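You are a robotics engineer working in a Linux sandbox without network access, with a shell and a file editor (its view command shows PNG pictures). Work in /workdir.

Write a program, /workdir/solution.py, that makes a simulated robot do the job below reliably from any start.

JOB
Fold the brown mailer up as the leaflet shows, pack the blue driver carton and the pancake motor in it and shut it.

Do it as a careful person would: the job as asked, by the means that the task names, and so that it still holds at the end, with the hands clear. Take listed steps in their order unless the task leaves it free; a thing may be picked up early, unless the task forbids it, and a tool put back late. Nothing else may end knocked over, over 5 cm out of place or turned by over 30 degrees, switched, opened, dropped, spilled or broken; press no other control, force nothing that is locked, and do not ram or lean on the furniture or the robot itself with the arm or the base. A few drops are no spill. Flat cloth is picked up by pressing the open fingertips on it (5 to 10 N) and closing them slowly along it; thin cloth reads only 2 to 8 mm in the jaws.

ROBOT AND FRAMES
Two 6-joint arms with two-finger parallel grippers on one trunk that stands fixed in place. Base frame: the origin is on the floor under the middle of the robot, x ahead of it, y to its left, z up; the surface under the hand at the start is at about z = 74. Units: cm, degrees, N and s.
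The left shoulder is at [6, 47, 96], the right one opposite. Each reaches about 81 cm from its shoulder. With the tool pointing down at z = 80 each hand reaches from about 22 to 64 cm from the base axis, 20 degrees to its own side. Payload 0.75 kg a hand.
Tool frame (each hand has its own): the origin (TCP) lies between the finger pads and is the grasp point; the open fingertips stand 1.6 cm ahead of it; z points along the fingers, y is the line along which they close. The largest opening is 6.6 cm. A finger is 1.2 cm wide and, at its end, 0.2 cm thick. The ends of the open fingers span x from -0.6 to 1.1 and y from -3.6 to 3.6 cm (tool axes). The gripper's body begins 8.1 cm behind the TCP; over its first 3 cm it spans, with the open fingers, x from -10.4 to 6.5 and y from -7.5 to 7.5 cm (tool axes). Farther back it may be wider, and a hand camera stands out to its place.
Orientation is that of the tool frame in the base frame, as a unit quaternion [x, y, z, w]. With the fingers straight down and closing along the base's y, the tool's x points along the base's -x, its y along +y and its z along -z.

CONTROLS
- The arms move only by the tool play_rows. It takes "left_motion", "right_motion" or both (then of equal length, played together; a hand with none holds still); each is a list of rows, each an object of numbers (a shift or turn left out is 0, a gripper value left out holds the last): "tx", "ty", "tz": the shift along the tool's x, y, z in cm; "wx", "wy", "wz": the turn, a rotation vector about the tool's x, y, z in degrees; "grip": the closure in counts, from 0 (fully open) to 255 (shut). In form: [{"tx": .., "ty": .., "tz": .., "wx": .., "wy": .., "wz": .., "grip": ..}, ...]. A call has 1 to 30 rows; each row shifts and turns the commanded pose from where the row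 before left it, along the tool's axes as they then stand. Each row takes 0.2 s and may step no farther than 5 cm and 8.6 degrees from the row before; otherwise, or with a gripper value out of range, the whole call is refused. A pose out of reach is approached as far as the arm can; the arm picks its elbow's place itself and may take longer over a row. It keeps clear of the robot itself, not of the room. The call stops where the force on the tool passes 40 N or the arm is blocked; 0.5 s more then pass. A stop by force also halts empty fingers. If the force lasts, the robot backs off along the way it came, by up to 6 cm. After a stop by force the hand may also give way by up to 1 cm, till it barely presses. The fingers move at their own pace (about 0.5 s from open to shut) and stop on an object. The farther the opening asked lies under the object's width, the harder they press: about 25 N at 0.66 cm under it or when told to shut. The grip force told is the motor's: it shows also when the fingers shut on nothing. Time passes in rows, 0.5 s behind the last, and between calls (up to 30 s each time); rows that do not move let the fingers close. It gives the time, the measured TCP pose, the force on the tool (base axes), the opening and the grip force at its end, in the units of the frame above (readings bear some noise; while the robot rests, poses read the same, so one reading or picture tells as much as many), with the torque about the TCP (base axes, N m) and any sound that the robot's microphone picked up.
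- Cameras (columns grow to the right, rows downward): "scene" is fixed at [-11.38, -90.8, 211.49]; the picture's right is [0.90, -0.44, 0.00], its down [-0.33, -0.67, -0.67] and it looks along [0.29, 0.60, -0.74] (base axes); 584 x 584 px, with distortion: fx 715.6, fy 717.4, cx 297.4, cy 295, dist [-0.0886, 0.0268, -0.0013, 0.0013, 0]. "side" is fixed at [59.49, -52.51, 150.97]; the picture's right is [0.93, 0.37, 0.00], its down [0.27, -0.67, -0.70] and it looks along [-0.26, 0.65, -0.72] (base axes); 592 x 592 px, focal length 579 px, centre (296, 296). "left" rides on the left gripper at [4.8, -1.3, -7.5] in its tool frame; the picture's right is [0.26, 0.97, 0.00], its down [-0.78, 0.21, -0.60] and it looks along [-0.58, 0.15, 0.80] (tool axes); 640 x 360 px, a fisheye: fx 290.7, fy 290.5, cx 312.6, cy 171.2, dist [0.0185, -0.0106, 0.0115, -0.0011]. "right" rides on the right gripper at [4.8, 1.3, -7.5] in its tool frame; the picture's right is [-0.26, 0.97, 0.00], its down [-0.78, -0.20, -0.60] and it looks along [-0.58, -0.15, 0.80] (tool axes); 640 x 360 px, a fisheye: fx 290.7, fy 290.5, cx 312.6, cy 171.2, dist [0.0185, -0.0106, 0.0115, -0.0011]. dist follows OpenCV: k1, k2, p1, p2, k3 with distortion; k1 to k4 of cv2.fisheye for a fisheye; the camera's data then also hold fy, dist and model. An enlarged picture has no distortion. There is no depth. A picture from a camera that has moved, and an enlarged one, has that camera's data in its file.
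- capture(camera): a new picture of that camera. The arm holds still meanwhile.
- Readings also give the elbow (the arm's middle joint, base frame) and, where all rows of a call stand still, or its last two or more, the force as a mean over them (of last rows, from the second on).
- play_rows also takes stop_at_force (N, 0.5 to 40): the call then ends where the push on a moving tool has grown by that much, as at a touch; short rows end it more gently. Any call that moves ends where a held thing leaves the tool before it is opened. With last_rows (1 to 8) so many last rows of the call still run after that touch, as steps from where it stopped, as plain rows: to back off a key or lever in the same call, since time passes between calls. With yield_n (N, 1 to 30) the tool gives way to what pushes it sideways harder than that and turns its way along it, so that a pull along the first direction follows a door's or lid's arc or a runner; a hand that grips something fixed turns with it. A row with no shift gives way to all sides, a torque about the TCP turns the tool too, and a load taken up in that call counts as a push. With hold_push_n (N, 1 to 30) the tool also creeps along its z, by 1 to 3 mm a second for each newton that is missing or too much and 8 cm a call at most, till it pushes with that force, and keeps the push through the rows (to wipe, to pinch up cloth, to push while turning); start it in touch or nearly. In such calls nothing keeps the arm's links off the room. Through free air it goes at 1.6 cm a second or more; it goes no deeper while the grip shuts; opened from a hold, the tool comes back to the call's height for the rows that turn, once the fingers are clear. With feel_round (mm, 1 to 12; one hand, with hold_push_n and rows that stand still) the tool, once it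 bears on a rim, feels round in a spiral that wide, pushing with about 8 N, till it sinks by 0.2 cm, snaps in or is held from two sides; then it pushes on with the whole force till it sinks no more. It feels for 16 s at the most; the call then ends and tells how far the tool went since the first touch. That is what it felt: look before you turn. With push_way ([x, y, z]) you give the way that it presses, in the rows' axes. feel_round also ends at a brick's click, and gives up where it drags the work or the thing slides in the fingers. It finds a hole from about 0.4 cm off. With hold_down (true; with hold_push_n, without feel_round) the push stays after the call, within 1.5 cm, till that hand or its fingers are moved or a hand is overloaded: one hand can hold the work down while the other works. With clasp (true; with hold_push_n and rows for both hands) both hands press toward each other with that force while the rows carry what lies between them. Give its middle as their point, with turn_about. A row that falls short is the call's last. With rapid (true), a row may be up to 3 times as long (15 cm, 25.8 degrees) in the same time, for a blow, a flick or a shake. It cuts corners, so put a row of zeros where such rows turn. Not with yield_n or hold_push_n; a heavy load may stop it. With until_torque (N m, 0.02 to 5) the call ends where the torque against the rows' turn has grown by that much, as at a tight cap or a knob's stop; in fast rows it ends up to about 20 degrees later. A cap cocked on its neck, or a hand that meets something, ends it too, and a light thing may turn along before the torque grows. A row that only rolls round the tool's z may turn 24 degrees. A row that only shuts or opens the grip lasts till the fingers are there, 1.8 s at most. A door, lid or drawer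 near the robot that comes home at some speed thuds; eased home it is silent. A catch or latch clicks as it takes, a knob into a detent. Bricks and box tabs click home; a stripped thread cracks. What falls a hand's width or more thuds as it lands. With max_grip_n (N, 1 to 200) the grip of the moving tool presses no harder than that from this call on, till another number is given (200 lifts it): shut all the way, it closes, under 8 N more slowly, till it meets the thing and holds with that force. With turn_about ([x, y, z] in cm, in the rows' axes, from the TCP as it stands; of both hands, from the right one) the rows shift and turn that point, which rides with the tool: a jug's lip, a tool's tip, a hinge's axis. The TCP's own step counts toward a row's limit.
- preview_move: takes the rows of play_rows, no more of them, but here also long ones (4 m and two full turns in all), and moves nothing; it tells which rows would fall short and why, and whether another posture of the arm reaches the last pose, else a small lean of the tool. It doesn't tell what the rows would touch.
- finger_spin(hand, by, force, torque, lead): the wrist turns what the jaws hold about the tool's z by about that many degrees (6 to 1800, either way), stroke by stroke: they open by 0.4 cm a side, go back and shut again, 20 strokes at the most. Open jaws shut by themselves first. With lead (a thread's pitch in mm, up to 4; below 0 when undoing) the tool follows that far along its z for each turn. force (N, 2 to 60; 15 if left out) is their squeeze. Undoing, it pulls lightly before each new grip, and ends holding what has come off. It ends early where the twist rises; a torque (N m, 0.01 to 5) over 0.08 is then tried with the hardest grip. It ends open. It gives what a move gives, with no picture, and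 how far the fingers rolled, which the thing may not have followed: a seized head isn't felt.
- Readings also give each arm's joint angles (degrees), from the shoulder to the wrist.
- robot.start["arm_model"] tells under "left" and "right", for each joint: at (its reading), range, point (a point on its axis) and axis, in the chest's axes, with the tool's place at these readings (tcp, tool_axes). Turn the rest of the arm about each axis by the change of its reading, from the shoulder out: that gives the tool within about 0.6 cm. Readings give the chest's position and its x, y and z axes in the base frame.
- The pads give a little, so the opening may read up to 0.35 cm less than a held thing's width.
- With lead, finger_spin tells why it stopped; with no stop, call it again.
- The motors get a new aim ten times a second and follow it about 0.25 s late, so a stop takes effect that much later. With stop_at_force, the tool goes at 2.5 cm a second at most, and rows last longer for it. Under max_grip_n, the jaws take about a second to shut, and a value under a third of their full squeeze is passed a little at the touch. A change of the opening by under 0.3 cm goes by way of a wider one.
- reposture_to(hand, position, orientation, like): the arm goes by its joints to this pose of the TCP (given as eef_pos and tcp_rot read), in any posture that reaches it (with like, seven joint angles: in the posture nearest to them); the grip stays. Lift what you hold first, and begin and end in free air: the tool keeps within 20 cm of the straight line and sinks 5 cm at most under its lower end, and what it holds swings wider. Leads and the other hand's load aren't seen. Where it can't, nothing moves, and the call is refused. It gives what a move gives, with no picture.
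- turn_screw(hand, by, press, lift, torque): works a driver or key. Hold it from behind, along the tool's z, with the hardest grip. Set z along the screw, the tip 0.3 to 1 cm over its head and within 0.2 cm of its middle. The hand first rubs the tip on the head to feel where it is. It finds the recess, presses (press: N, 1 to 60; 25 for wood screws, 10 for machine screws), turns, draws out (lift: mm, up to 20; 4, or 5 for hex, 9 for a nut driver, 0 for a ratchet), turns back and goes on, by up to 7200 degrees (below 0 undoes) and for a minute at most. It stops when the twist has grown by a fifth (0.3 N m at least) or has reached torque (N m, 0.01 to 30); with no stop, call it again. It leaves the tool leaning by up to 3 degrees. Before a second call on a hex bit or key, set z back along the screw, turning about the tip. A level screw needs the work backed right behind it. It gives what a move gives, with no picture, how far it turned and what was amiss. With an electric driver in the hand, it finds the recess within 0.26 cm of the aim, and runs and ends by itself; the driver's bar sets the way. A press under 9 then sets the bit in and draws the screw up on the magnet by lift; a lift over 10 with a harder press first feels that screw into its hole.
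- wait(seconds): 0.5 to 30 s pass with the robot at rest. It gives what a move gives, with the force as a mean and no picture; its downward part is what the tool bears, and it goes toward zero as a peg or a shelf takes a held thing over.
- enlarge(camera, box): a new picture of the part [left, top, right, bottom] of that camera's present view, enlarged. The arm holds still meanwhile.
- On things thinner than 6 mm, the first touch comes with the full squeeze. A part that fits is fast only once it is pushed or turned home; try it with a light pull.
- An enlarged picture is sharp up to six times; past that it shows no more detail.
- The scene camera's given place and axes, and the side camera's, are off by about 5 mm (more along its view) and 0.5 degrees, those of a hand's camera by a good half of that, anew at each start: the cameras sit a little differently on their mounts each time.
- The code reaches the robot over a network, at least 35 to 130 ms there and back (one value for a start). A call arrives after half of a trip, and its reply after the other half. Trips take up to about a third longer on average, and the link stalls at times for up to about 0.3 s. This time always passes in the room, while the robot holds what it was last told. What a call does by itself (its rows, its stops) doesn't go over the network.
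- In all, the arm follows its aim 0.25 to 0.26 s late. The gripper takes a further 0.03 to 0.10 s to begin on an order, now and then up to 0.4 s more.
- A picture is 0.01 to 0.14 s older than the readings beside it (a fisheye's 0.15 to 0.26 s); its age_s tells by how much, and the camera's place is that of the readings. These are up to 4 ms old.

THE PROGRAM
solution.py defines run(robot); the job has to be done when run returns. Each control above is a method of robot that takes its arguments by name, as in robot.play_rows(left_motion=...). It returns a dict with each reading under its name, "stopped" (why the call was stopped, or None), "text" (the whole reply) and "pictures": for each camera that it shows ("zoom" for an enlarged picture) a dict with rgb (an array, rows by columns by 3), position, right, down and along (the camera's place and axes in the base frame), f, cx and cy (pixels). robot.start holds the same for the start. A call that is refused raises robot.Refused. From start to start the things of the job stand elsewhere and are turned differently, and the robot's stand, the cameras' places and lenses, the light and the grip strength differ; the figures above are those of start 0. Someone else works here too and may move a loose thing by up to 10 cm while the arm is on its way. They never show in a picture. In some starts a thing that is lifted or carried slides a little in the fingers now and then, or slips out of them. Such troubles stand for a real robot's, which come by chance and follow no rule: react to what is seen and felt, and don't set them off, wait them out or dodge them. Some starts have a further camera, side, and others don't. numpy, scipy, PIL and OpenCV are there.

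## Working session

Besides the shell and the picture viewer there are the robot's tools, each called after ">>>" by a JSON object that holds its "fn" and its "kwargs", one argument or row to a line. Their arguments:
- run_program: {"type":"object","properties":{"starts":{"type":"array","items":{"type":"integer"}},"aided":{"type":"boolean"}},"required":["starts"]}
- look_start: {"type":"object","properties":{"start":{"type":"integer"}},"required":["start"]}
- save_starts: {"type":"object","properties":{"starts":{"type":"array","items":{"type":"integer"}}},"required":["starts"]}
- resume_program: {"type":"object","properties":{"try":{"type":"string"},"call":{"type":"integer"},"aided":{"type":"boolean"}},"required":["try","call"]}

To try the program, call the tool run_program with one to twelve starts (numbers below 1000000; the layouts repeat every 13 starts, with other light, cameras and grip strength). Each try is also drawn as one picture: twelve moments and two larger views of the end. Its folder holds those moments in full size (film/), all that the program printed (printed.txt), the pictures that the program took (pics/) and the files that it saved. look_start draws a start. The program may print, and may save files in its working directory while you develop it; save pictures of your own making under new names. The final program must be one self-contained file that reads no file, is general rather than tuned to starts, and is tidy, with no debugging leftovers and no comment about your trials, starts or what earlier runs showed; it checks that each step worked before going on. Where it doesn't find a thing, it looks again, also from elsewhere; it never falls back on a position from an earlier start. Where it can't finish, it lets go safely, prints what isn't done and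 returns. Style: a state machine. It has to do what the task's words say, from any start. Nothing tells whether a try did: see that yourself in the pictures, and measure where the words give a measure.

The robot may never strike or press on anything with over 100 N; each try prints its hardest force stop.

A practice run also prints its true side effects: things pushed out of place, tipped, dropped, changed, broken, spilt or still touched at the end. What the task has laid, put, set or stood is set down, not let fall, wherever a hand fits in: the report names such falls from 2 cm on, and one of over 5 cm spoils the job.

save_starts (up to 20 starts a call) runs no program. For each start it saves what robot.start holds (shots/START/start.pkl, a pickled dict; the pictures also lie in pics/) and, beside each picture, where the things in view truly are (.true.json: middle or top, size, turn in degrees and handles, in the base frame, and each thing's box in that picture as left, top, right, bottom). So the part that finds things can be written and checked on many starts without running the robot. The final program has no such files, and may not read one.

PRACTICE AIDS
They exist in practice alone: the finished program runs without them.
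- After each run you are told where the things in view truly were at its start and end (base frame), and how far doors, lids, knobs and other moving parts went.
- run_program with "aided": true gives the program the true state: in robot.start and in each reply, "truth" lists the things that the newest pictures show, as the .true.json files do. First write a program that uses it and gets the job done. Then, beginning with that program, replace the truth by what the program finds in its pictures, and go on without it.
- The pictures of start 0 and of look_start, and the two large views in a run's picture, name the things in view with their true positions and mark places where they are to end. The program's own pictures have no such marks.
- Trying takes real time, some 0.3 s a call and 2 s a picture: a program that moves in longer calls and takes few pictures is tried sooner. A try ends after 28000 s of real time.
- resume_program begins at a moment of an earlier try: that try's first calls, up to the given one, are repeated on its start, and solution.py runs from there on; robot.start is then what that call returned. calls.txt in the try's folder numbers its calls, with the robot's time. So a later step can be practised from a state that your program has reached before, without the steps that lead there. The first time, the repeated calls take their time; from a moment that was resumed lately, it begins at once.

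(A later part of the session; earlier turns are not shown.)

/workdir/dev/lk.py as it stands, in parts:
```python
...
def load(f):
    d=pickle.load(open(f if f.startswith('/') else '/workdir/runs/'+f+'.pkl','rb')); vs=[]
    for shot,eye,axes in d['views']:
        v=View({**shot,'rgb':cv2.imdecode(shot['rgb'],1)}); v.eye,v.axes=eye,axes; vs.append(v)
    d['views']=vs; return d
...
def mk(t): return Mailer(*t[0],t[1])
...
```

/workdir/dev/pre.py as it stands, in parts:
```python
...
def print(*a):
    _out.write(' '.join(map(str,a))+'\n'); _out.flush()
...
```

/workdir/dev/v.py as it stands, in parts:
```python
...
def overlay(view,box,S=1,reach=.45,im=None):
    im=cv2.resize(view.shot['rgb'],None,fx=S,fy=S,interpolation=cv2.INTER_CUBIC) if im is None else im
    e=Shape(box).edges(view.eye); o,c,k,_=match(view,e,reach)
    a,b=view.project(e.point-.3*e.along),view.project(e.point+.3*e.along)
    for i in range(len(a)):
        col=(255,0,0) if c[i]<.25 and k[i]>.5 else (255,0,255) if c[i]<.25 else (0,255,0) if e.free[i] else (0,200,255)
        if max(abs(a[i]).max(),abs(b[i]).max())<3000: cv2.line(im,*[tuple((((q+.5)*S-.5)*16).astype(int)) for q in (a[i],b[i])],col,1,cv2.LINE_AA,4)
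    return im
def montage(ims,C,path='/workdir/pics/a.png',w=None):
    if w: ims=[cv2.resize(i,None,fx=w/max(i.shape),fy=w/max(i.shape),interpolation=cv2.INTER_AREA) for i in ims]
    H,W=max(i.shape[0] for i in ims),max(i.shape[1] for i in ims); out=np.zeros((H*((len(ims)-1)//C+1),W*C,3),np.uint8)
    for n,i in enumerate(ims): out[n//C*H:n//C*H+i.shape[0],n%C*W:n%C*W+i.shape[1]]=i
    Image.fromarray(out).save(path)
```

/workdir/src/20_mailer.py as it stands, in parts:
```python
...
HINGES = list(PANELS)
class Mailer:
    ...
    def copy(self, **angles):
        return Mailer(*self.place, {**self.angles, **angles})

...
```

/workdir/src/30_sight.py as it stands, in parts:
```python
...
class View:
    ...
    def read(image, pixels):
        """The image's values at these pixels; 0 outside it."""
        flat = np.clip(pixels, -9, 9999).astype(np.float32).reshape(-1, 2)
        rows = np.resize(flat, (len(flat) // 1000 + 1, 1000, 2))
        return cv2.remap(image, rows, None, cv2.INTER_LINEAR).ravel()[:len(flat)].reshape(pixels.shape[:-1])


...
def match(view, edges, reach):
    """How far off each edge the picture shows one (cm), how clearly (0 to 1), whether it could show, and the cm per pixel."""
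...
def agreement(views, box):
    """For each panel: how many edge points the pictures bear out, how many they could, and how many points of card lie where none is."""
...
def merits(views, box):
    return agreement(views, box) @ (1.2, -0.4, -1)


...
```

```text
truly, at the start (base frame, cm): brown mailer middle [35.2, 6.6, 74.1], turned -110.0 degrees; blue driver carton middle [25.4, 38.6, 74.9], turned -28.0 degrees; brown mailer inside top [35.6, 6.5, 74.3], turned -110.0 degrees; pancake motor middle [31.1, -20.6, 74.9], turned -127.0 degrees; brown mailer right outer wall middle [30.8, -5.6, 74.1], turned to -0.0 degrees (shut 90.0, open 0.0); brown mailer right back ear middle [39.5, -7.8, 74.1], turned to 0.0 degrees (shut 90.0, open 0.0); brown mailer left inner wall middle [41.9, 25.3, 74.1], turned to 0.0 degrees (shut 90.0, open 0.0); brown mailer right wall top middle [29.6, -8.9, 74.1], turned to 0.0 degrees (shut 90.0, open 0.0); brown mailer right inner wall middle [28.5, -12.1, 74.1], turned to 0.0 degrees (shut 90.0, open 0.0); brown mailer left wall top middle [40.8, 22.1, 74.1], turned to 0.0 degrees (shut 90.0, open 0.0); brown mailer back wall middle [43.7, 3.5, 74.1], turned to -0.0 degrees (shut 90.0, open 0.0); brown mailer right front ear middle [22.7, -1.8, 74.1], turned to -0.0 degrees (shut 90.0, open 0.0); brown mailer right lid wing middle [48.4, -9.9, 74.1], turned to 0.0 degrees (shut 90.0, open 0.0); brown mailer left outer wall middle [39.6, 18.8, 74.1], turned to -0.0 degrees (shut 90.0, open 0.0); brown mailer front wall middle [26.7, 9.6, 74.1], turned to 0.0 degrees (shut 90.0, open 0.0); brown mailer left back ear middle [47.7, 15.0, 74.1], turned to 0.0 degrees (shut 90.0, open 0.0)
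truly, at the end (base frame, cm): brown mailer middle [33.3, 3.2, 74.1], turned -91.0 degrees; blue driver carton middle [32.7, 6.3, 75.2], turned 179.0 degrees; brown mailer inside top [33.7, 3.2, 74.3], turned -91.0 degrees; pancake motor middle [33.1, -0.1, 75.2], turned 52.0 degrees; brown mailer left wall top middle [33.4, 12.7, 80.4], turned to 92.7 degrees (shut 90.0, open 0.0); brown mailer right wall top middle [33.2, -6.3, 80.4], turned to 92.8 degrees (shut 90.0, open 0.0); brown mailer left front ear middle [29.9, 12.8, 77.3], turned to 89.5 degrees (shut 90.0, open 0.0); brown mailer left lid wing middle [33.4, 11.8, 77.9], turned to 93.6 degrees (shut 90.0, open 0.0); brown mailer right front ear middle [29.7, -6.3, 77.3], turned to 89.5 degrees (shut 90.0, open 0.0); brown mailer right lid wing middle [33.2, -5.3, 77.9], turned to 93.7 degrees (shut 90.0, open 0.0); brown mailer left outer wall middle [33.4, 13.1, 77.3], turned to 89.6 degrees (shut 90.0, open 0.0); brown mailer left inner wall middle [33.4, 12.3, 77.3], turned to 86.6 degrees (shut 90.0, open 0.0); brown mailer right outer wall middle [33.2, -6.6, 77.3], turned to 89.6 degrees (shut 90.0, open 0.0); brown mailer right inner wall middle [33.2, -5.9, 77.3], turned to 86.6 degrees (shut 90.0, open 0.0); brown mailer lid middle [33.3, 3.2, 80.2], turned to 91.1 degrees (shut 90.0, open 0.0); brown mailer left back ear middle [36.6, 12.7, 77.1], turned to 89.5 degrees (shut 90.0, open 0.0)
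truly, parts that move: brown mailer right outer wall turns from 90 (shut) to 0 (open) degrees: -0 at the start, -0.1 to 90.6 on the way, 89.6 at the end; brown mailer right back ear turns from 90 (shut) to 0 (open) degrees: 0 at the start, -22.2 to 152.9 on the way, 89.5 at the end; brown mailer left inner wall turns from 90 (shut) to 0 (open) degrees: 0 at the start, -0.1 to 125.2 on the way, 86.6 at the end; brown mailer right wall top turns from 90 (shut) to 0 (open) degrees: 0 at the start, -0.4 to 94.9 on the way, 92.8 at the end; brown mailer right inner wall turns from 90 (shut) to 0 (open) degrees: 0 at the start, 0 to 125 on the way, 86.6 at the end; brown mailer left wall top turns from 90 (shut) to 0 (open) degrees: 0 at the start, -0.3 to 94.3 on the way, 92.7 at the end; brown mailer back wall turns from 90 (shut) to 0 (open) degrees: -0 at the start, -0 to 145.9 on the way, 91.2 at the end; brown mailer right front ear turns from 90 (shut) to 0 (open) degrees: -0 at the start, -31.7 to 155.7 on the way, 89.5 at the end

start 12: the program ran to its end; ended at 1287 s after 467 calls; force stops 1, the hardest at 40 N; side effects: none; picture: runs/098_start12/film.png
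truly, at the start (base frame, cm): brown mailer middle [34.0, 8.1, 74.1], turned -111.0 degrees; blue driver carton middle [34.6, 42.7, 74.9], turned -46.0 degrees; brown mailer inside top [34.4, 8.0, 74.3], turned -111.0 degrees; pancake motor middle [32.8, -19.6, 74.9], turned -107.0 degrees; brown mailer right back ear middle [38.1, -6.3, 74.1], turned to 0.0 degrees (shut 90.0, open 0.0); brown mailer right outer wall middle [29.5, -4.0, 74.1], turned to -0.0 degrees (shut 90.0, open 0.0); brown mailer right wall top middle [28.2, -7.3, 74.1], turned to 0.0 degrees (shut 90.0, open 0.0); brown mailer right inner wall middle [27.0, -10.5, 74.1], turned to 0.0 degrees (shut 90.0, open 0.0); brown mailer right lid wing middle [47.0, -8.5, 74.1], turned to 0.0 degrees (shut 90.0, open 0.0); brown mailer back wall middle [42.5, 4.9, 74.1], turned to -0.0 degrees (shut 90.0, open 0.0); brown mailer right front ear middle [21.4, -0.1, 74.1], turned to -0.0 degrees (shut 90.0, open 0.0); brown mailer left inner wall middle [41.0, 26.8, 74.1], turned to 0.0 degrees (shut 90.0, open 0.0); brown mailer left wall top middle [39.8, 23.6, 74.1], turned to 0.0 degrees (shut 90.0, open 0.0); brown mailer left outer wall middle [38.6, 20.3, 74.1], turned to -0.0 degrees (shut 90.0, open 0.0); brown mailer lid middle [50.8, 1.8, 74.1], turned to -0.0 degrees (shut 90.0, open 0.0); brown mailer front wall middle [25.6, 11.3, 74.1], turned to 0.0 degrees (shut 90.0, open 0.0)
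truly, at the end (base frame, cm): brown mailer middle [32.0, 2.3, 74.1], turned -91.0 degrees; blue driver carton middle [31.2, 5.1, 75.2], turned -180.0 degrees; brown mailer inside top [32.4, 2.3, 74.3], turned -91.0 degrees; pancake motor middle [31.2, -1.4, 75.2], turned 72.0 degrees; brown mailer left wall top middle [32.3, 11.8, 80.4], turned to 92.9 degrees (shut 90.0, open 0.0); brown mailer right wall top middle [31.8, -7.2, 80.4], turned to 91.4 degrees (shut 90.0, open 0.0); brown mailer left front ear middle [28.7, 11.9, 77.4], turned to 89.5 degrees (shut 90.0, open 0.0); brown mailer right front ear middle [28.3, -7.1, 77.4], turned to 89.5 degrees (shut 90.0, open 0.0); brown mailer left lid wing middle [32.3, 10.8, 77.9], turned to 94.9 degrees (shut 90.0, open 0.0); brown mailer right lid wing middle [31.9, -6.3, 77.9], turned to 92.6 degrees (shut 90.0, open 0.0); brown mailer left outer wall middle [32.3, 12.2, 77.3], turned to 89.6 degrees (shut 90.0, open 0.0); brown mailer right outer wall middle [31.8, -7.5, 77.3], turned to 89.6 degrees (shut 90.0, open 0.0); brown mailer left inner wall middle [32.3, 11.5, 77.3], turned to 86.4 degrees (shut 90.0, open 0.0); brown mailer right inner wall middle [31.8, -6.8, 77.3], turned to 87.9 degrees (shut 90.0, open 0.0); brown mailer left back ear middle [35.5, 11.8, 77.1], turned to 89.5 degrees (shut 90.0, open 0.0); brown mailer lid middle [32.1, 2.3, 80.2], turned to 91.1 degrees (shut 90.0, open 0.0)
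truly, parts that move: brown mailer right back ear turns from 90 (shut) to 0 (open) degrees: 0 at the start, -21.9 to 151.2 on the way, 89.5 at the end; brown mailer right outer wall turns from 90 (shut) to 0 (open) degrees: -0 at the start, -0.1 to 90.5 on the way, 89.6 at the end; brown mailer right wall top turns from 90 (shut) to 0 (open) degrees: 0 at the start, -0.2 to 94.1 on the way, 91.4 at the end; brown mailer right inner wall turns from 90 (shut) to 0 (open) degrees: 0 at the start, 0 to 123.6 on the way, 87.9 at the end; brown mailer right lid wing turns from 90 (shut) to 0 (open) degrees: 0 at the start, 0 to 158.5 on the way, 92.6 at the end; brown mailer back wall turns from 90 (shut) to 0 (open) degrees: -0 at the start, -0 to 145.8 on the way, 91.2 at the end; brown mailer right front ear turns from 90 (shut) to 0 (open) degrees: -0 at the start, -27.9 to 154.1 on the way, 89.5 at the end; brown mailer left inner wall turns from 90 (shut) to 0 (open) degrees: 0 at the start, 0 to 109.7 on the way, 86.4 at the end
```

```bash
cd /workdir; cat > dev/sum.py <<'E'
import sys,glob,re
for d in sorted(glob.glob(f'/workdir/runs/{sys.argv[1]}_*'),key=lambda d:int(d.split('start')[-1])):
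    L=open(d+'/out.txt').read().split('\n'); o=[]
    for l in L:
        m=re.match(r'--- (.*) (\d+)$',l)
        if m:
            if int(m[2])>1: o.append(m[1].replace('the ','')+' '+m[2])
        elif re.match(r'(STOP|poor|amiss|GAVE|Gave|DONE|[a-z_]+: )',l): o.append('<'+l[:int(sys.argv[2]) if len(sys.argv)>2 else 70]+'>')
        elif 'no click' in l: o.append('noclick')
        elif 'thud' in l: o.append('THUD')
    print(d.split('/')[-1],'; '.join(o))
E
python3 dev/sum.py 098; tail -50 runs/098_start2/out.txt | cut -c1-220
```

```text
098_start0 turning mailer square 2; <pack: the driver carton isn't held well>; packing driver carton 2; <STOP 385 stopped in row 8 (left hand): the held thing left the tool; t>; <DONE 1061.2 1516 [32.11  2.82 -1.02] t0 Lt=93 Rt=92 Lfe=90 Rfe=90 Lw=9>
098_start1 placing blank 2; placing blank 3; turning mailer square 2; <DONE 1063.7 1641 [32.07  2.69 -2.21] t0 Lt=93 Rt=92 Lfe=90 Rfe=90 Lw=9>
098_start2 placing blank 2; placing blank 3; placing blank 4; turning mailer square 2; creasing left flap 2; creasing left flap 3; creasing left flap 4; creasing left flap 5; creasing left flap 6; creasing left flap 7; <GAVE UP creasing the left flap 888.1 1323>; <Gave up creasing the left flap. Not done: folding the mailer up, packi>
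098_start5 turning mailer square 2; squaring front wall for right one 2; <DONE 1037.8 1558 [32.41  2.68 -0.49] t0 Lt=92 Rt=92 Lfe=90 Rfe=90 Lw=9>
098_start6 <clear_table: the pancake motor isn't held well>; <STOP 40 stopped in row 2 (right hand): the held thing left the tool; t>; <clear_table: stopped in row 2 (right hand): the held thing left the to>; getting over mishaps 2; moving pancake motor aside 2; raising front wall 2; raising front wall 3; raising front wall 4; raising front wall 5; turning mailer square 2; creasing left flap 2; creasing left flap 3; <STOP 417 stopped in row 9 (right hand): the held thing left the tool; >; <pack: stopped in row 9 (right hand): the held thing left the tool>; getting over mishaps 3; <STOP 419 stopped in row 1 (right hand): the force on the tool passed i>; <pack: stopped in row 1 (right hand): the force on the tool passed its >; getting over mishaps 4; packing pancake motor 2; <poor fit [  87.91  603.19 1250.27]>; <DONE 1330.6 1976 [32.86  2.99 -0.52] t0 Lt=92 Rt=92 Lfe=90 Rfe=90 Lw=9>
098_start7 turning mailer square 2; <DONE 1007.1 1525 [32.48  2.9  -1.57] t0 Lt=92 Rt=93 Lfe=90 Rfe=90 Lw=9>
098_start9 raising front wall 2; raising front wall 3; raising front wall 4; raising front wall 5; turning mailer square 2; <poor fit [  79.6   559.47 1273.83]>; <STOP 446 stopped in row 9 (left hand): the held thing left the tool; t>; <DONE 1205.0 1797 [32.61  2.77 -1.05] t0 Lt=93 Rt=93 Lfe=90 Lw=93 Rfe=9>
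098_start10 raising front wall 2; turning mailer square 2; <STOP 380 stopped in row 8 (left hand): the held thing left the tool; t>; <STOP 383 stopped in row 1 (left hand): the held thing left the tool; t>; <DONE 1038.4 1619 [31.95  2.86 -1.61] t0 Lt=93 Rt=93 Lfe=90 Rfe=90 Lw=9>
098_start11 <clear_table: the pancake motor isn't held well>; moving pancake motor aside 2; placing blank 2; turning mailer square 2; creasing left flap 2; creasing left flap 3; <DONE 1130.8 1693 [32.86  2.73 -1.26] t0 Lt=93 Rt=93 Lfe=90 Lw=94 Rfe=9>
098_start12 placing blank 2; turning mailer square 2; folding left back ear 2; creasing left flap 2; <STOP 296 stopped in row 4 (right hand): the force on the tool passed i>; <side_walls: stopped in row 4 (right hand): the force on the tool passe>; rolling left wall 2; noclick; noclick; rolling left wall 3; <amiss ['front'] ['front']>; <poor fit [  64.57  719.44 1217.07]>; centring box 2; <DONE 1287.1 1968 [32.38  2.34 -0.68] t0 Lt=93 Rt=91 Lfe=90 Rfe=90 Lw=9>
--- squaring the back wall for the right one 1
[257 631s 950r] LOOK20 [36.15  0.41  1.38] d[0.02 0.   0.02] err[0.12 0.04 0.73] fit 414/472/0 F=86 B=87
--- rolling the right wall 1
[260 646s] up [36.13  0.37  1.65] t0  | l e=[ 0.1  -0.14  0.25] F=[-1  2 23] | r e=[ 0.33 -0.38  0.31] F=[-3 -3 13]
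[263 658s] rolled [36.03  0.37  1.65] t0  | l e=[ 0.21 -0.12  0.07] F=[-3 12 21] | r e=[-0.19 -0.32 -0.5 ] F=[-1 -7  2]
   NOTE 266 heard: click, click
[266 665s] seated | l e=[ 0.26 -0.18  0.07] F=[-1  9 19] | r e=[-0.27  0.02 -0.21] F=[-2 -1 25]
[270 681s] seated | l e=[-0.03 -0.14  0.01] F=[ 3 -3 -3] | r e=[-0.3  -0.07 -0.37] F=[-5 -4 26]
[275 692s 1040r] LOOK21 [36.09  0.41  1.56] d[-0.06  0.    0.18] err[ 0.06  0.05 -0.09] fit 640/753/0 F=87 B=86 Ro=90 Rt=99(+6) Ri=87
[279 713s] pressed [-1.23  3.16  0.51] | r e=[-0.03  0.14  0.2 ] F=[-2 -4 21]
[282 714s 1067r] LOOK22 [36.19  0.51  1.67] d[0.1  0.1  0.11] err[0.16 0.04 0.02] fit 332/364/0 F=87 B=87 Rt=99(+6)
--- creasing the left flap 1
[285 722s] pressed [ 0.43 23.88  0.05] | l e=[ 0.03 -0.02  0.06] F=[-3  2 10]
[286 727s] at edge [ 0.31 22.75  0.06] | l e=[-0.09 -0.25  0.01] F=[-5 15  5]
[287 730s] started [ 0.41 22.52  1.75] | l e=[ 0.    0.11 -0.25] F=[-1 13 -4]
[288 735s] top | l e=[ 0.06 -0.11  0.21] F=[-2  8  3]
[292 744s 1108r] LOOK23 [36.25  0.41  1.46] d[ 0.06 -0.1  -0.21] err[0.12 0.04 0.81] fit 319/353/0 Li=7 Rt=99(+6)
--- creasing the left flap 2
[295 752s] pressed [ 0.37 23.99  0.07] | l e=[-0.03  0.09  0.06] F=[-2  2 12]
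[296 756s] at edge [-0.32 21.47  0.08] | l e=[-0.73 -1.52  0.07] F=[-3  5  0]
[297 759s] started [-0.22 20.36  2.24] | l e=[-0.65 -1.97  0.3 ] F=[ 1  1 -6]
[298 764s] top | l e=[-0.82 -1.02 -0.12] F=[-2  2 -6]
[302 772s 1154r] LOOK24 [36.28  0.42  1.49] d[0.03 0.01 0.03] err[ 0.15  0.06 -0.16] fit 314/350/0 Li=7 Rt=99(+7)
--- creasing the left flap 3
[305 780s] pressed [ 0.39 23.95  0.06] | l e=[-0.01  0.06  0.07] F=[ 0  0 11]
[306 785s] at edge [-0.29 21.32  0.2 ] | l e=[-0.71 -1.67  0.18] F=[-2  4  1]
[307 788s] started [-0.25 20.33  2.3 ] | l e=[-0.7  -2.01  0.35] F=[ 0  0 -7]
[308 794s] top | l e=[-0.89 -1.12 -0.22] F=[ 0  1 -6]
[312 802s 1197r] LOOK25 [36.3   0.41  1.52] d[ 0.02 -0.01  0.03] err[ 0.17  0.04 -0.13] fit 324/357/0 Li=7 Rt=99(+7)
--- creasing the left flap 4
[315 810s] pressed [ 0.3  23.91  0.07] | l e=[-0.1   0.01  0.07] F=[-3  1  8]
[316 814s] at edge [-0.27 21.27  0.19] | l e=[-0.67 -1.71  0.17] F=[-1  3  0]
[317 817s] started [-0.3 20.4  2.4] | l e=[-0.73 -1.92  0.47] F=[ 0  1 -7]
[318 822s] top | l e=[-0.81 -1.03 -0.11] F=[-1  2 -6]
[322 830s 1236r] LOOK26 [36.29  0.44  1.55] d[-0.01  0.03  0.03] err[ 0.16  0.08 -0.1 ] fit 323/357/0 Li=7 Rt=99(+7)
--- creasing the left flap 5
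[325 838s] pressed [ 0.41 23.91  0.06] | l e=[0.01 0.01 0.06] F=[-4  2 11]
[326 843s] at edge [-0.35 21.36  0.15] | l e=[-0.77 -1.65  0.13] F=[-3  5 -1]
[327 846s] started [-0.28 20.4   2.34] | l e=[-0.73 -1.93  0.4 ] F=[ 0  1 -7]
[328 851s] top | l e=[-0.87 -1.03 -0.2 ] F=[ 0  1 -6]
[332 859s 1279r] LOOK27 [36.31  0.45  1.55] d[0.02 0.01 0.  ] err[ 0.18 -0.01 -0.1 ] fit 321/357/0 Li=7 Rt=99(+7)
--- creasing the left flap 6
[335 867s] pressed [ 0.36 23.96  0.07] | l e=[-0.04  0.06  0.06] F=[-2  2 12]
[336 872s] at edge [-0.35 21.46  0.12] | l e=[-0.78 -1.54  0.08] F=[-4  4 -1]
[337 874s] started [-0.31 20.41  2.29] | l e=[-0.74 -1.92  0.34] F=[ 0  2 -6]
[338 880s] top | l e=[-0.83 -1.08 -0.15] F=[-1  2 -4]
[342 888s 1323r] LOOK28 [36.31  0.47  1.54] d[ 0.    0.01 -0.01] err[ 0.18  0.   -0.11] fit 322/359/0 Li=7 Rt=99(+7)
--- creasing the left flap 7
GAVE UP creasing the left flap 888.1 1323
Gave up creasing the left flap. Not done: folding the mailer up, packing the pancake motor, packing the driver carton, shutting the lid.
```

```bash
cd /workdir && for s in 6 9; do echo == $s; awk '/--- creasing the back wall 1/{p=1} /--- raising the back wall/{p=0} p' runs/098_start$s/out.txt | cut -c1-200; done; echo == 10; awk '/--- raising the front wall 1/{p=1} /--- raising the back wall/{p=0} p' runs/098_start10/out.txt | cut -c1-200; cat dev/lk.py dev/v.py dev/ev.py
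```

```text
== 6
--- creasing the back wall 1
[72 123s] pressed [ 0.14 -0.42  0.37] | r e=[ 0.16 -0.03  0.07] F=[-4 -8 20]
[76 130s] pressed [23.39 10.18  0.  ] | l e=[-0.1  -0.05  0.  ] F=[ 0 -1  8]
[77 134s] at edge [22.59  9.96  0.07] | l e=[-0.07  0.04  0.09] F=[ 9  4 -4]
[78 136s] started [22.47  9.97  1.94] | l e=[-0.03  0.06 -0.04] F=[16  0 -5]
[79 142s] top | l e=[-0.03  0.05 -0.08] F=[11 -1 -2]
[85 152s 271r] LOOK3 [34.61  7.57 22.54] d[-0.01  0.03  0.06] err[-0.01 -0.04  0.06] fit 529/669/0 floor=0 B=6 lid=0
--- deepening the back wall's crease 1
[89 168s] pressed [-0.9   0.    0.36] | r e=[0.09 0.03 0.06] F=[ 0 -1 18]
[98 188s 319r] LOOK4 [34.58  7.53 22.62] d[-0.03 -0.05  0.08] err[-0.05  0.02  0.13] fit 508/653/0 floor=0 B=18 lid=1
--- raising the front wall 1
   NOTE 99 right hand out of reach, approached as far as the arm can: row 15 (row 15: the arm would meet the robot's body; short by 0.4 cm and 0.0 degrees)
astray ['right'] [array([ 0.34, -0.19,  0.63])]
   NOTE 100 right hand out of reach, approached as far as the arm can: row 1 (row 1: the arm would meet the robot's body; short by 0.7 cm and 1.0 degrees)
astray ['right'] [array([ 0.32, -0.2 ,  0.62])]
   NOTE 101 right hand out of reach, approached as far as the arm can: row 1 (row 1: the arm would meet the robot's body; short by 0.7 cm and 1.0 degrees)
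   NOTE 104 right hand out of reach, approached as far as the arm can: row 1 (row 1: the arm would meet the robot's body; short by 1.3 cm and 1.0 degrees)
[104 201s] under [-14.48   7.36   2.86] | l e=[-0.18  0.16  0.04] F=[-5  5 13] | r e=[-3.52 -1.83  2.62] F=[0 0 3]
[112 221s] bent [-5.16  8.45  4.61] | l e=[-0.2  -0.02  0.21] F=[-7  8 24] | r e=[-2.79 -2.75  1.8 ] F=[-6 -6  2]
astray ['right'] [array([-3.9 , -1.76,  2.6 ])]
astray ['right'] [array([-0.1 , -0.05,  1.17])]
[120 234s 383r] LOOK5 [34.78  7.32 22.58] d[ 0.2  -0.21 -0.04] err[-0.04  0.01  0.09] fit 515/656/0 floor=0 F=0 B=17 lid=0 Lfe=-0 Rfe=-1
--- raising the front wall 2
   NOTE 121 right hand out of reach, approached as far as the arm can: row 15 (row 15: the arm would meet the robot's body; short by 0.3 cm and 0.0 degrees)
astray ['right'] [array([ 0.34, -0.24,  0.58])]
   NOTE 122 right hand out of reach, approached as far as the arm can: row 1 (row 1: the arm would meet the robot's body; short by 0.7 cm and 1.0 degrees)
astray ['right'] [array([ 0.33, -0.26,  0.56])]
   NOTE 123 right hand out of reach, approached as far as the arm can: row 1 (row 1: the arm would meet the robot's body; short by 0.7 cm and 1.0 degrees)
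   NOTE 126 right hand out of reach, approached as far as the arm can: row 1 (row 1: the arm would meet the robot's body; short by 1.3 cm and 1.0 degrees)
[126 248s] under [-14.5    7.42   2.83] | l e=[-0.21  0.09  0.04] F=[ 2  0 14] | r e=[-3.51 -1.89  2.58] F=[0 0 4]
astray ['left'] [array([-0.51, -0.05, -0.06])]
[135 269s] bent [-5.25  8.51  4.58] | l e=[-0.3  -0.11  0.21] F=[-4  8 24] | r e=[-2.85 -2.82  1.75] F=[-4 -5  3]
astray ['right'] [array([-3.85, -1.9 ,  2.55])]
astray ['right'] [array([-0.11,  0.06,  1.21])]
[143 282s 446r] LOOK6 [34.98  7.07 22.55] d[ 0.2  -0.25 -0.03] err[-0.05 -0.05  0.06] fit 518/659/0 floor=0 F=0 B=17 lid=-0 Lfe=-0 Rfe=-1
--- raising the front wall 3
   NOTE 144 right hand out of reach, approached as far as the arm can: row 15 (row 15: the arm would meet the robot's body; short by 0.4 cm and 0.0 degrees)
astray ['right'] [array([ 0.3 , -0.2 ,  0.61])]
   NOTE 145 right hand out of reach, approached as far as the arm can: row 1 (row 1: the arm would meet the robot's body; short by 0.7 cm and 1.0 degrees)
astray ['right'] [array([ 0.29, -0.22,  0.59])]
   NOTE 146 right hand out of reach, approached as far as the arm can: row 1 (row 1: the arm would meet the robot's body; short by 0.7 cm and 1.0 degrees)
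   NOTE 149 right hand out of reach, approached as far as the arm can: row 1 (row 1: the arm would meet the robot's body; short by 1.3 cm and 1.0 degrees)
[149 300s] under [-14.49   7.4    2.82] | l e=[-0.2   0.    0.05] F=[ 1  0 15] | r e=[-3.53 -1.87  2.6 ] F=[0 2 3]
[157 319s] bent [-5.28  8.5   4.54] | l e=[-0.39 -0.21  0.2 ] F=[-1  5 23] | r e=[-2.9  -2.83  1.74] F=[-5 -6  2]
astray ['right'] [array([-3.9 , -1.8 ,  2.62])]
astray ['right'] [array([-0.12, -0.08,  1.24])]
astray ['left'] [array([-0.52, -0.17, -0.07])]
astray ['left'] [array([-0.49, -0.19, -0.03])]
[167 334s 514r] LOOK7 [35.24  6.79 22.48] d[ 0.26 -0.27 -0.07] err[ 0.01 -0.02 -0.  ] fit 517/658/0 floor=0 F=0 B=17 lid=0 Lfe=-0 Rfe=-1
--- raising the front wall 4
   NOTE 168 right hand out of reach, approached as far as the arm can: row 15 (row 15: the arm would meet the robot's body; short by 0.4 cm and 0.0 degrees)
astray ['right'] [array([ 0.21, -0.31,  0.47])]
   NOTE 169 right hand out of reach, approached as far as the arm can: row 1 (row 1: the arm would meet the robot's body; short by 0.6 cm and 1.0 degrees)
astray ['right'] [array([ 0.21, -0.32,  0.45])]
   NOTE 170 right hand out of reach, approached as far as the arm can: row 1 (row 1: the arm would meet the robot's body; short by 0.6 cm and 1.0 degrees)
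   NOTE 173 right hand out of reach, approached as far as the arm can: row 1 (row 1: the arm would meet the robot's body; short by 1.3 cm and 1.0 degrees)
[173 353s] under [-14.61   7.42   2.72] | l e=[-0.21 -0.04  0.05] F=[-1  2 13] | r e=[-3.6  -1.93  2.46] F=[0 0 2]
astray ['left'] [array([-0.53, -0.06, -0.13])]
astray ['left'] [array([-0.51, -0.06, -0.15])]
[183 374s] bent [-5.38  8.59  4.4 ] | l e=[-0.35 -0.25  0.22] F=[-4  8 24] | r e=[-2.95 -2.93  1.57] F=[-4 -5  2]
astray ['right'] [array([-3.93, -1.9 ,  2.51])]
astray ['right'] [array([-0.1 ,  0.01,  1.19])]
astray ['left'] [array([-0.53, -0.14, -0.15])]
astray ['left'] [array([-0.51, -0.16, -0.11])]
[193 390s 590r] LOOK8 [35.56  6.44 22.42] d[ 0.33 -0.35 -0.06] err[ 0.03  0.02 -0.06] fit 517/662/0 floor=0 F=0 B=17 lid=0 Lfe=-1 Rfe=-1
--- raising the front wall 5
   NOTE 194 right hand out of reach, approached as far as the arm can: row 15 (row 15: the arm would meet the robot's body; short by 0.3 cm and 0.0 degrees)
astray ['right'] [array([ 0.31, -0.15,  0.42])]
   NOTE 195 right hand out of reach, approached as far as the arm can: row 1 (row 1: the arm would meet the robot's body; short by 0.5 cm and 1.0 degrees)
astray ['right'] [array([ 0.3 , -0.19,  0.37])]
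   NOTE 196 right hand out of reach, approached as far as the arm can: row 1 (row 1: the arm would meet the robot's body; short by 0.5 cm and 1.0 degrees)
[199 409s] under [-10.5    7.05   0.34] | l e=[-0.27 -0.03  0.04] F=[-4  2 13] | r e=[ 0.05 -0.02  0.09] F=[-3 -8  4]
[207 429s] bent [-1.84  6.98  2.93] | l e=[-0.19 -0.19  0.19] F=[-1  4 22] | r e=[-0.26 -0.08  0.03] F=[-10  -9  11]
[213 440s 657r] LOOK9 [35.86  6.28 22.87] d[ 0.3  -0.15  0.45] err[-0.17 -0.04 -0.61] fit 621/742/0 floor=14 F=85 B=15 lid=-0 Lfe=-12 Rfe=-12
== 9
--- creasing the back wall 1
[57 104s] pressed [ 0.14 -0.69  0.37] | r e=[0.06 0.22 0.07] F=[-4 -9 19]
[61 110s] pressed [23.39 10.3   0.03] | l e=[-0.11  0.03  0.04] F=[-4  1 11]
[62 115s] at edge [22.73 10.2   0.21] | l e=[-0.01  0.29  0.19] F=[ 3  8 -4]
[63 117s] started [22.63 10.18  2.08] | l e=[-0.1   0.17  0.09] F=[16 -1 -5]
[64 123s] top | l e=[-0.12  0.17 -0.03] F=[11 -1 -2]
[70 132s 244r] LOOK3 [34.67  7.64 22.04] d[0.07 0.03 0.19] err[ 0.05 -0.03  0.09] fit 536/659/0 floor=0 B=6 lid=-0
--- deepening the back wall's crease 1
[74 149s] pressed [-1.01 -0.04  0.33] | r e=[-0.02  0.03  0.03] F=[ 1  1 20]
[83 169s 293r] LOOK4 [34.67  7.63 22.14] d[ 0.01 -0.01  0.1 ] err[ 0.06 -0.04  0.19] fit 518/650/0 floor=-0 B=18 lid=1
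--- raising the front wall 1
   NOTE 84 right hand out of reach, approached as far as the arm can: row 15 (row 15: the arm would meet the robot's body; short by 0.4 cm and 0.0 degrees)
astray ['right'] [array([ 0.35, -0.14,  0.46])]
   NOTE 85 right hand out of reach, approached as far as the arm can: row 1 (row 1: the arm would meet the robot's body; short by 0.6 cm and 1.0 degrees)
astray ['right'] [array([ 0.34, -0.15,  0.44])]
   NOTE 86 right hand out of reach, approached as far as the arm can: row 1 (row 1: the arm would meet the robot's body; short by 0.6 cm and 1.0 degrees)
   NOTE 89 right hand out of reach, approached as far as the arm can: row 1 (row 1: the arm would meet the robot's body; short by 1.1 cm and 1.0 degrees)
[89 183s] under [-14.37   7.33   2.66] | l e=[-0.15  0.18  0.07] F=[-4  2 18] | r e=[-3.46 -1.74  2.44] F=[ 0 -1  3]
[97 202s] bent [-5.17  8.37  4.23] | l e=[-0.05 -0.08  0.23] F=[-2  7 25] | r e=[-2.86 -2.65  1.43] F=[-3 -4  1]
astray ['right'] [array([-3.94, -1.74,  2.43])]
astray ['right'] [array([-0.06, -0.24,  1.33])]
[105 215s 355r] LOOK5 [34.77  7.49 22.08] d[ 0.09 -0.15 -0.06] err[0.05 0.02 0.13] fit 517/649/0 floor=-0 F=-1 B=17 lid=0 Lfe=-0 Rfe=1
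--- raising the front wall 2
   NOTE 109 right hand out of reach, approached as far as the arm can: row 1 (row 1: the arm would meet the robot's body; short by 1.1 cm and 1.0 degrees)
[109 228s] under [-14.61   7.24   2.69] | l e=[-0.09  0.22  0.08] F=[-7  5 15] | r e=[-3.71 -1.77  2.46] F=[1 1 3]
[117 247s] bent [-5.45  8.4   4.08] | l e=[-0.06 -0.02  0.23] F=[-4  7 23] | r e=[-3.11 -2.77  1.27] F=[-5 -5  2]
astray ['right'] [array([-3.95, -1.87,  2.26])]
astray ['right'] [array([ 0.08, -0.21,  1.45])]
[125 260s 418r] LOOK6 [34.95  7.28 21.93] d[ 0.19 -0.2  -0.15] err[ 0.04  0.01 -0.02] fit 516/647/0 floor=-0 F=-1 B=17 lid=0 Lfe=0 Rfe=1
--- raising the front wall 3
   NOTE 126 right hand out of reach, approached as far as the arm can: row 15 (row 15: the arm would meet the robot's body; short by 0.5 cm and 0.0 degrees)
   NOTE 129 right hand out of reach, approached as far as the arm can: row 1 (row 1: the arm would meet the robot's body; short by 1.2 cm and 1.0 degrees)
[129 274s] under [-14.52   7.34   2.65] | l e=[-0.15  0.15  0.1 ] F=[ 2 -2 10] | r e=[-3.58 -1.8   2.41] F=[0 0 2]
[137 294s] bent [-5.44  8.53  4.34] | l e=[-0.33 -0.06  0.21] F=[-4  6 24] | r e=[-3.06 -2.89  1.52] F=[-5 -7  1]
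astray ['right'] [array([-3.95, -1.91,  2.45])]
astray ['right'] [array([-0.3 , -0.09,  1.16])]
[145 307s 480r] LOOK7 [35.15  7.01 21.9 ] d[ 0.2  -0.28 -0.03] err[0.04 0.04 0.95] fit 518/646/0 floor=-0 F=-1 B=17 lid=0 Lfe=-0 Rfe=1
--- raising the front wall 4
   NOTE 146 right hand out of reach, approached as far as the arm can: row 15 (row 15: the arm would meet the robot's body; short by 0.4 cm and 0.0 degrees)
astray ['left'] [array([-0.54, -0.03,  0.12])]
   NOTE 150 right hand out of reach, approached as far as the arm can: row 1 (row 1: the arm would meet the robot's body; short by 1.2 cm and 1.0 degrees)
[150 322s] under [-14.73   7.2    2.65] | l e=[-0.26  0.12  0.07] F=[-7  6 16] | r e=[-3.83 -1.74  2.41] F=[1 1 2]
[158 342s] bent [-5.34  8.31  4.27] | l e=[-0.25 -0.23  0.23] F=[ 1  3 19] | r e=[-3.04 -2.64  1.46] F=[-6 -5  2]
astray ['right'] [array([-4.23, -1.64,  2.34])]
astray ['right'] [array([ 0.06, -0.14,  1.35])]
[166 355s 552r] LOOK8 [35.44  6.68 21.85] d[ 0.29 -0.33 -0.05] err[0.03 0.01 0.9 ] fit 515/646/0 floor=-0 F=-1 B=17 lid=0 Lfe=-0 Rfe=1
--- raising the front wall 5
   NOTE 167 right hand out of reach, approached as far as the arm can: row 15 (row 15: the arm would meet the robot's body; short by 0.4 cm and 0.0 degrees)
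astray ['right'] [array([ 0.42, -0.3 ,  0.37])]
   NOTE 168 right hand out of reach, approached as far as the arm can: row 1 (row 1: the arm would meet the robot's body; short by 0.6 cm and 0.0 degrees)
astray ['right'] [array([ 0.41, -0.31,  0.35])]
   NOTE 169 right hand out of reach, approached as far as the arm can: row 1 (row 1: the arm would meet the robot's body; short by 0.6 cm and 0.0 degrees)
[172 375s] under [-10.73   6.92   0.18] | l e=[-0.17  0.1   0.08] F=[-4  2 14] | r e=[-0.19 -0.   -0.08] F=[-4 -8  3]
[180 394s] bent [-1.65  6.95  3.  ] | l e=[-0.1  -0.12  0.22] F=[-2  5 22] | r e=[-0.09 -0.03  0.13] F=[-7 -6 11]
[186 406s 619r] LOOK9 [35.95  6.39 21.94] d[ 0.51 -0.28  0.09] err[-0.06  0.03 -0.01] fit 584/707/0 floor=14 F=84 B=14 lid=-0 Lfe=-12 Rfe=-12
== 10
--- raising the front wall 1
   NOTE 88 right hand out of reach, approached as far as the arm can: row 1 (row 1: the arm would meet the robot's body; short by 1.1 cm and 1.0 degrees)
[88 180s] under [-14.62   7.14   2.34] | l e=[ 0.03  0.07 -0.  ] F=[ 1  0 13] | r e=[-3.72 -1.73  2.11] F=[0 1 2]
[96 199s] bent [-5.55  8.24  3.95] | l e=[-0.09 -0.12  0.12] F=[-4  6 21] | r e=[-3.21 -2.72  1.13] F=[-5 -6  3]
astray ['right'] [array([-4.1 , -1.74,  2.11])]
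astray ['right'] [array([-0.05, -0.1 ,  1.17])]
[104 212s 375r] LOOK5 [35.08  7.37 23.18] d[ 0.25 -0.27 -0.06] err[-0.01 -0.05  0.79] fit 470/603/0 floor=0 F=1 B=17 lid=-0 Lfe=-0 Rfe=0
--- raising the front wall 2
[108 226s] under [-10.51   7.08   0.29] | l e=[-0.03  0.09 -0.02] F=[ 0  0 13] | r e=[ 0.07 -0.07  0.04] F=[-4 -7  2]
[116 245s] bent [-1.65  7.14  2.88] | l e=[ 0.02 -0.14  0.12] F=[-4  7 22] | r e=[-0.02 -0.18 -0.01] F=[-9 -9 12]
[122 256s 436r] LOOK6 [35.34  7.23 23.54] d[ 0.26 -0.15  0.36] err[-0.15 -0.1   0.15] fit 595/700/0 floor=15 F=86 B=15 lid=-0 Lfe=-15 Rfe=-15
exec(open('/workdir/dev/v.py').read())
def load(f):
    d=pickle.load(open(f if f.startswith('/') else '/workdir/runs/'+f+'.pkl','rb')); vs=[]
    for shot,eye,axes in d['views']:
        v=View({**shot,'rgb':cv2.imdecode(shot['rgb'],1)}); v.eye,v.axes=eye,axes; vs.append(v)
    d['views']=vs; return d
def maps(v): return (np.dstack([v.card,v.table,v.table])*255).astype(np.uint8)
def mk(t): return Mailer(*t[0],t[1])
def truebox(d): return Mailer(*d['true'][0],{**d['est'][1],**d['true'][1]})
import pickle,json,time,glob,sys
for f in ('00_head','10_arm','20_mailer','30_sight','35_eyes'): exec(compile(open(f'/workdir/src/{f}.py').read(),f,'exec'))
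from PIL import Image
np.set_printoptions(precision=2,suppress=True,linewidth=200)
def overlay(view,box,S=1,reach=.45,im=None):
    im=cv2.resize(view.shot['rgb'],None,fx=S,fy=S,interpolation=cv2.INTER_CUBIC) if im is None else im
    e=Shape(box).edges(view.eye); o,c,k,_=match(view,e,reach)
    a,b=view.project(e.point-.3*e.along),view.project(e.point+.3*e.along)
    for i in range(len(a)):
        col=(255,0,0) if c[i]<.25 and k[i]>.5 else (255,0,255) if c[i]<.25 else (0,255,0) if e.free[i] else (0,200,255)
        if max(abs(a[i]).max(),abs(b[i]).max())<3000: cv2.line(im,*[tuple((((q+.5)*S-.5)*16).astype(int)) for q in (a[i],b[i])],col,1,cv2.LINE_AA,4)
    return im
def montage(ims,C,path='/workdir/pics/a.png',w=None):
    if w: ims=[cv2.resize(i,None,fx=w/max(i.shape),fy=w/max(i.shape),interpolation=cv2.INTER_AREA) for i in ims]
    H,W=max(i.shape[0] for i in ims),max(i.shape[1] for i in ims); out=np.zeros((H*((len(ims)-1)//C+1),W*C,3),np.uint8)
    for n,i in enumerate(ims): out[n//C*H:n//C*H+i.shape[0],n%C*W:n%C*W+i.shape[1]]=i
    Image.fromarray(out).save(path)
exec(open('/workdir/dev/lk.py').read())
SH=lambda n:(n[0].upper()+''.join(w[0] for w in n.split()[1:]) if n not in('lid','tuck','floor') else n)
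import os
from multiprocessing import Pool
cv2.setNumThreads(1)
def one(f):
    d=load(f); vs=[v for v in d['views'] if v.eye[2]>95 or os.environ.get('H')]; prior=mk(d['prior']); loose=dict(d['loose'])
    if d['what'].startswith('raising the front') and 'floor' not in loose: loose['floor']=(0,20)
    if os.environ.get('U'):
        class S: box=prior
        loose={**Eyes.unlocked(S),**loose}
    t=time.time(); b=track(vs,prior,loose); t=time.time()-t; ag=agreement(vs,b); tot=ag.sum(0)
    tr=d['true'] or (d['est'][0],d['est'][1]); T={**{n:a for n,a in d['est'][1].items() if n not in d['loose']},**tr[1]}
    err={n:b.angles[n]-a for n,a in T.items()}
    worst=max(range(len(HINGES)),key=lambda i:ag[i,2]+.3*ag[i,1]-.6*ag[i,0])
    return f"{f[14:-4]} {t:.0f}s {len(vs)} err{b.place-tr[0]} {tot[0]/tot[1]:.2f}/{tot[1]:.0f}/{tot[2]:.0f} w:{SH(HINGES[worst])}{ag[worst].round().astype(int)} "+' '.join(f'{SH(n)}={b.angles[n]:.0f}'+(f'({err[n]:+.0f})' if abs(err.get(n,0))>2 else '?' if n not in T else '') for n in HINGES if n in d['loose'] or abs(err.get(n,0))>3 or (n=='floor' and n in loose))
if __name__=='__main__':
    fs=sorted(f for a in sys.argv[1:] for f in glob.glob(f'/workdir/runs/{a}.pkl'))
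    with Pool(2) as P:
        for l in P.imap(one,fs): print(l,flush=True)
```

```bash
cd /workdir && for s in 6 11 12; do echo == $s; grep -A5 -- '--- creasing the left flap' runs/098_start$s/out.txt | grep 'LOOK\|top\|started' | cut -c1-200; done; for s in 0 1 5 7 9 10; do grep -A5 -- '--- creasing the .* flap' runs/098_start$s/out.txt | grep 'LOOK' | cut -c60-200; done; cat > /tmp/a.py <<'E'
exec(open('/workdir/dev/lk.py').read())
d=load('098_start2/look23'); b=mk(d['est'])
print(d['true'][1].keys())
for a in range(0,50,3):
    bb=b.copy(**{'left inner':a}); k=HINGES.index('left inner')
    print(a,[agreement([v],bb)[k].round(1) for v in d['views']],merits(d['views'],bb).sum().round(1))
montage([overlay(v,b.copy(**{'left inner':22}),1.3) for v in d['views']],2)
E
python3 /tmp/a.py
```

```text
== 6
[367 877s] started [ 0.38 22.45  2.19] | l e=[-0.01 -0.02  0.22] F=[-2 11 -4]
[368 882s] top | l e=[ 0.   -0.09  0.22] F=[0 6 0]
[372 890s 1317r] LOOK24 [36.59  0.22  2.04] d[ 0.06 -0.11 -0.12] err[ 0.   -0.01 -0.44] fit 366/405/0 Li=2 Ri=82(-4)
[377 905s] started [-0.17 20.61  2.37] | l e=[-0.6  -1.73  0.47] F=[ 0  2 -6]
[378 911s] top | l e=[-0.81 -0.94 -0.11] F=[ 0  1 -5]
[382 919s 1362r] LOOK25 [36.61  0.22  2.18] d[ 0.02 -0.    0.14] err[ 0.02 -0.01 -0.3 ] fit 362/400/0 Li=1 Ri=82(-5)
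[387 933s] started [-0.16 20.63  2.35] | l e=[-0.59 -1.7   0.43] F=[ 1  2 -6]
[388 939s] top | l e=[-0.78 -0.98 -0.09] F=[-2  1 -5]
[392 947s 1412r] LOOK26 [36.62  0.22  2.24] d[0.01 0.01 0.05] err[-0.07 -0.   -0.25] fit 362/410/0 Li=23 Ri=82(-5)
== 11
[292 729s] started [ 0.41 22.66  2.04] | l e=[ 0.02  0.08 -0.01] F=[ 0 11 -5]
[293 735s] top | l e=[0.04 0.04 0.15] F=[0 6 1]
[297 743s 1120r] LOOK21 [36.16  0.85  1.38] d[ 0.06 -0.05 -0.03] err[ 0.01  0.03 -0.36] fit 356/389/0 Li=2 Ri=82(-3)
[302 758s] started [-0.23 20.49  2.35] | l e=[-0.68 -1.83  0.38] F=[ 1  1 -7]
[303 764s] top | l e=[-0.78 -0.93 -0.18] F=[ 0  1 -6]
[307 772s 1163r] LOOK22 [36.17  0.82  1.49] d[ 0.   -0.03  0.11] err[ 0.02 -0.   -0.26] fit 354/388/0 Li=6 Ri=82(-4)
[312 787s] started [-0.23 20.44  2.25] | l e=[-0.69 -1.88  0.28] F=[ 1  2 -7]
[313 792s] top | l e=[-0.9  -0.99 -0.35] F=[ 1  2 -7]
[317 800s 1212r] LOOK23 [36.17  0.84  1.58] d[0.   0.02 0.09] err[ 0.02  0.02 -0.17] fit 357/400/0 Lbe=84(-3) Li=21 Ri=82(-4)
== 12
[275 714s] started [ 0.65 22.53  1.95] | l e=[ 0.25  0.02 -0.06] F=[-1 11 -5]
[276 720s] top | l e=[-0.19 -0.6   0.16] F=[-1  4 -3]
[280 728s 1136r] LOOK22 [35.28  0.35 10.73] d[ 0.07 -0.22 -0.02] err[-0.01 -0.11 -0.58] fit 338/442/0 Li=15 Rt=99(+6)
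[285 743s] started [ 0.26 20.99  2.43] | l e=[ 0.02 -1.32  0.5 ] F=[ 1  3 -6]
[286 749s] top | l e=[-0.33 -0.71  0.07] F=[-1  3 -4]
[290 757s 1181r] LOOK23 [35.35  0.31 10.47] d[ 0.06 -0.04 -0.26] err[-0.05 -0.05 -0.84] fit 331/438/0 Li=20 Rt=99(+6)
] err[0.11 0.03 0.1 ] fit 346/393/0 Ri=23
0.33] err[ 0.14 -0.03  0.59] fit 378/421/0 Li=24 Rt=96(+3)
] err[ 0.08 -0.02 -0.19] fit 386/446/0 Ri=24
0.27] err[ 0.04 -0.03 -0.26] fit 374/416/0 Li=18 Ri=68(-18)
] err[ 0.05 -0.05  0.77] fit 372/415/0 Ri=21
0.25] err[ 0.11 -0.01  0.31] fit 321/353/0 Li=24
] err[-0.05 -0.14 -0.38] fit 380/423/0 Ri=23
0.21] err[-0.04 -0.06 -0.08] fit 372/419/0 Li=20
 ] err[ 0.04  0.   -0.02] fit 380/429/0 Ri=24
0.14] err[0.17 0.08 0.26] fit 325/376/0 Li=23 Rt=96(+3) Ri=80(-5)
.1 ] err[ 0.12 -0.    0.27] fit 391/456/0 Ri=15
0.08] err[-0.01 -0.   -0.15] fit 374/402/0 Li=23 Ri=89(+3)
dict_keys(['right inner', 'right front ear', 'front', 'right outer', 'right top', 'right back ear', 'back', 'lid', 'left front ear', 'left back ear', 'right wing', 'left outer'])
0 [array([10.2, 13.9,  0. ]), array([0., 0., 0.])] 234.9
3 [array([14., 18.,  0.]), array([0., 0., 0.])] 237.9
6 [array([16.6, 20.7,  0. ]), array([0., 0., 0.])] 239.9
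9 [array([18.7, 25.1,  0. ]), array([0., 0., 0.])] 240.7
12 [array([19.1, 25.6,  0. ]), array([0., 0., 0.])] 241.0
15 [array([16.2, 21.7,  0. ]), array([0., 0., 0.])] 239.1
18 [array([15.5, 20.7,  0. ]), array([0., 0., 0.])] 238.6
21 [array([16.4, 24.7,  0. ]), array([0., 0., 0.])] 238.1
24 [array([15.4, 26.4,  0. ]), array([0., 0., 0.])] 236.2
27 [array([14.4, 27. ,  0. ]), array([0., 0., 0.])] 234.8
30 [array([12.5, 29.1,  0. ]), array([0., 0., 0.])] 231.7
33 [array([14.9, 40.2,  0. ]), array([0., 0., 0.])] 229.5
36 [array([11.9, 40.1,  0. ]), array([0., 0., 0.])] 226.0
39 [array([10.7, 41.1,  0. ]), array([0., 0., 0.])] 224.1
42 [array([10. , 42.3,  0. ]), array([0., 0., 0.])] 222.8
45 [array([ 9.1, 42.6,  0. ]), array([0., 0., 0.])] 221.6
48 [array([ 8.2, 42.9,  0. ]), array([0., 0., 0.])] 220.4
```

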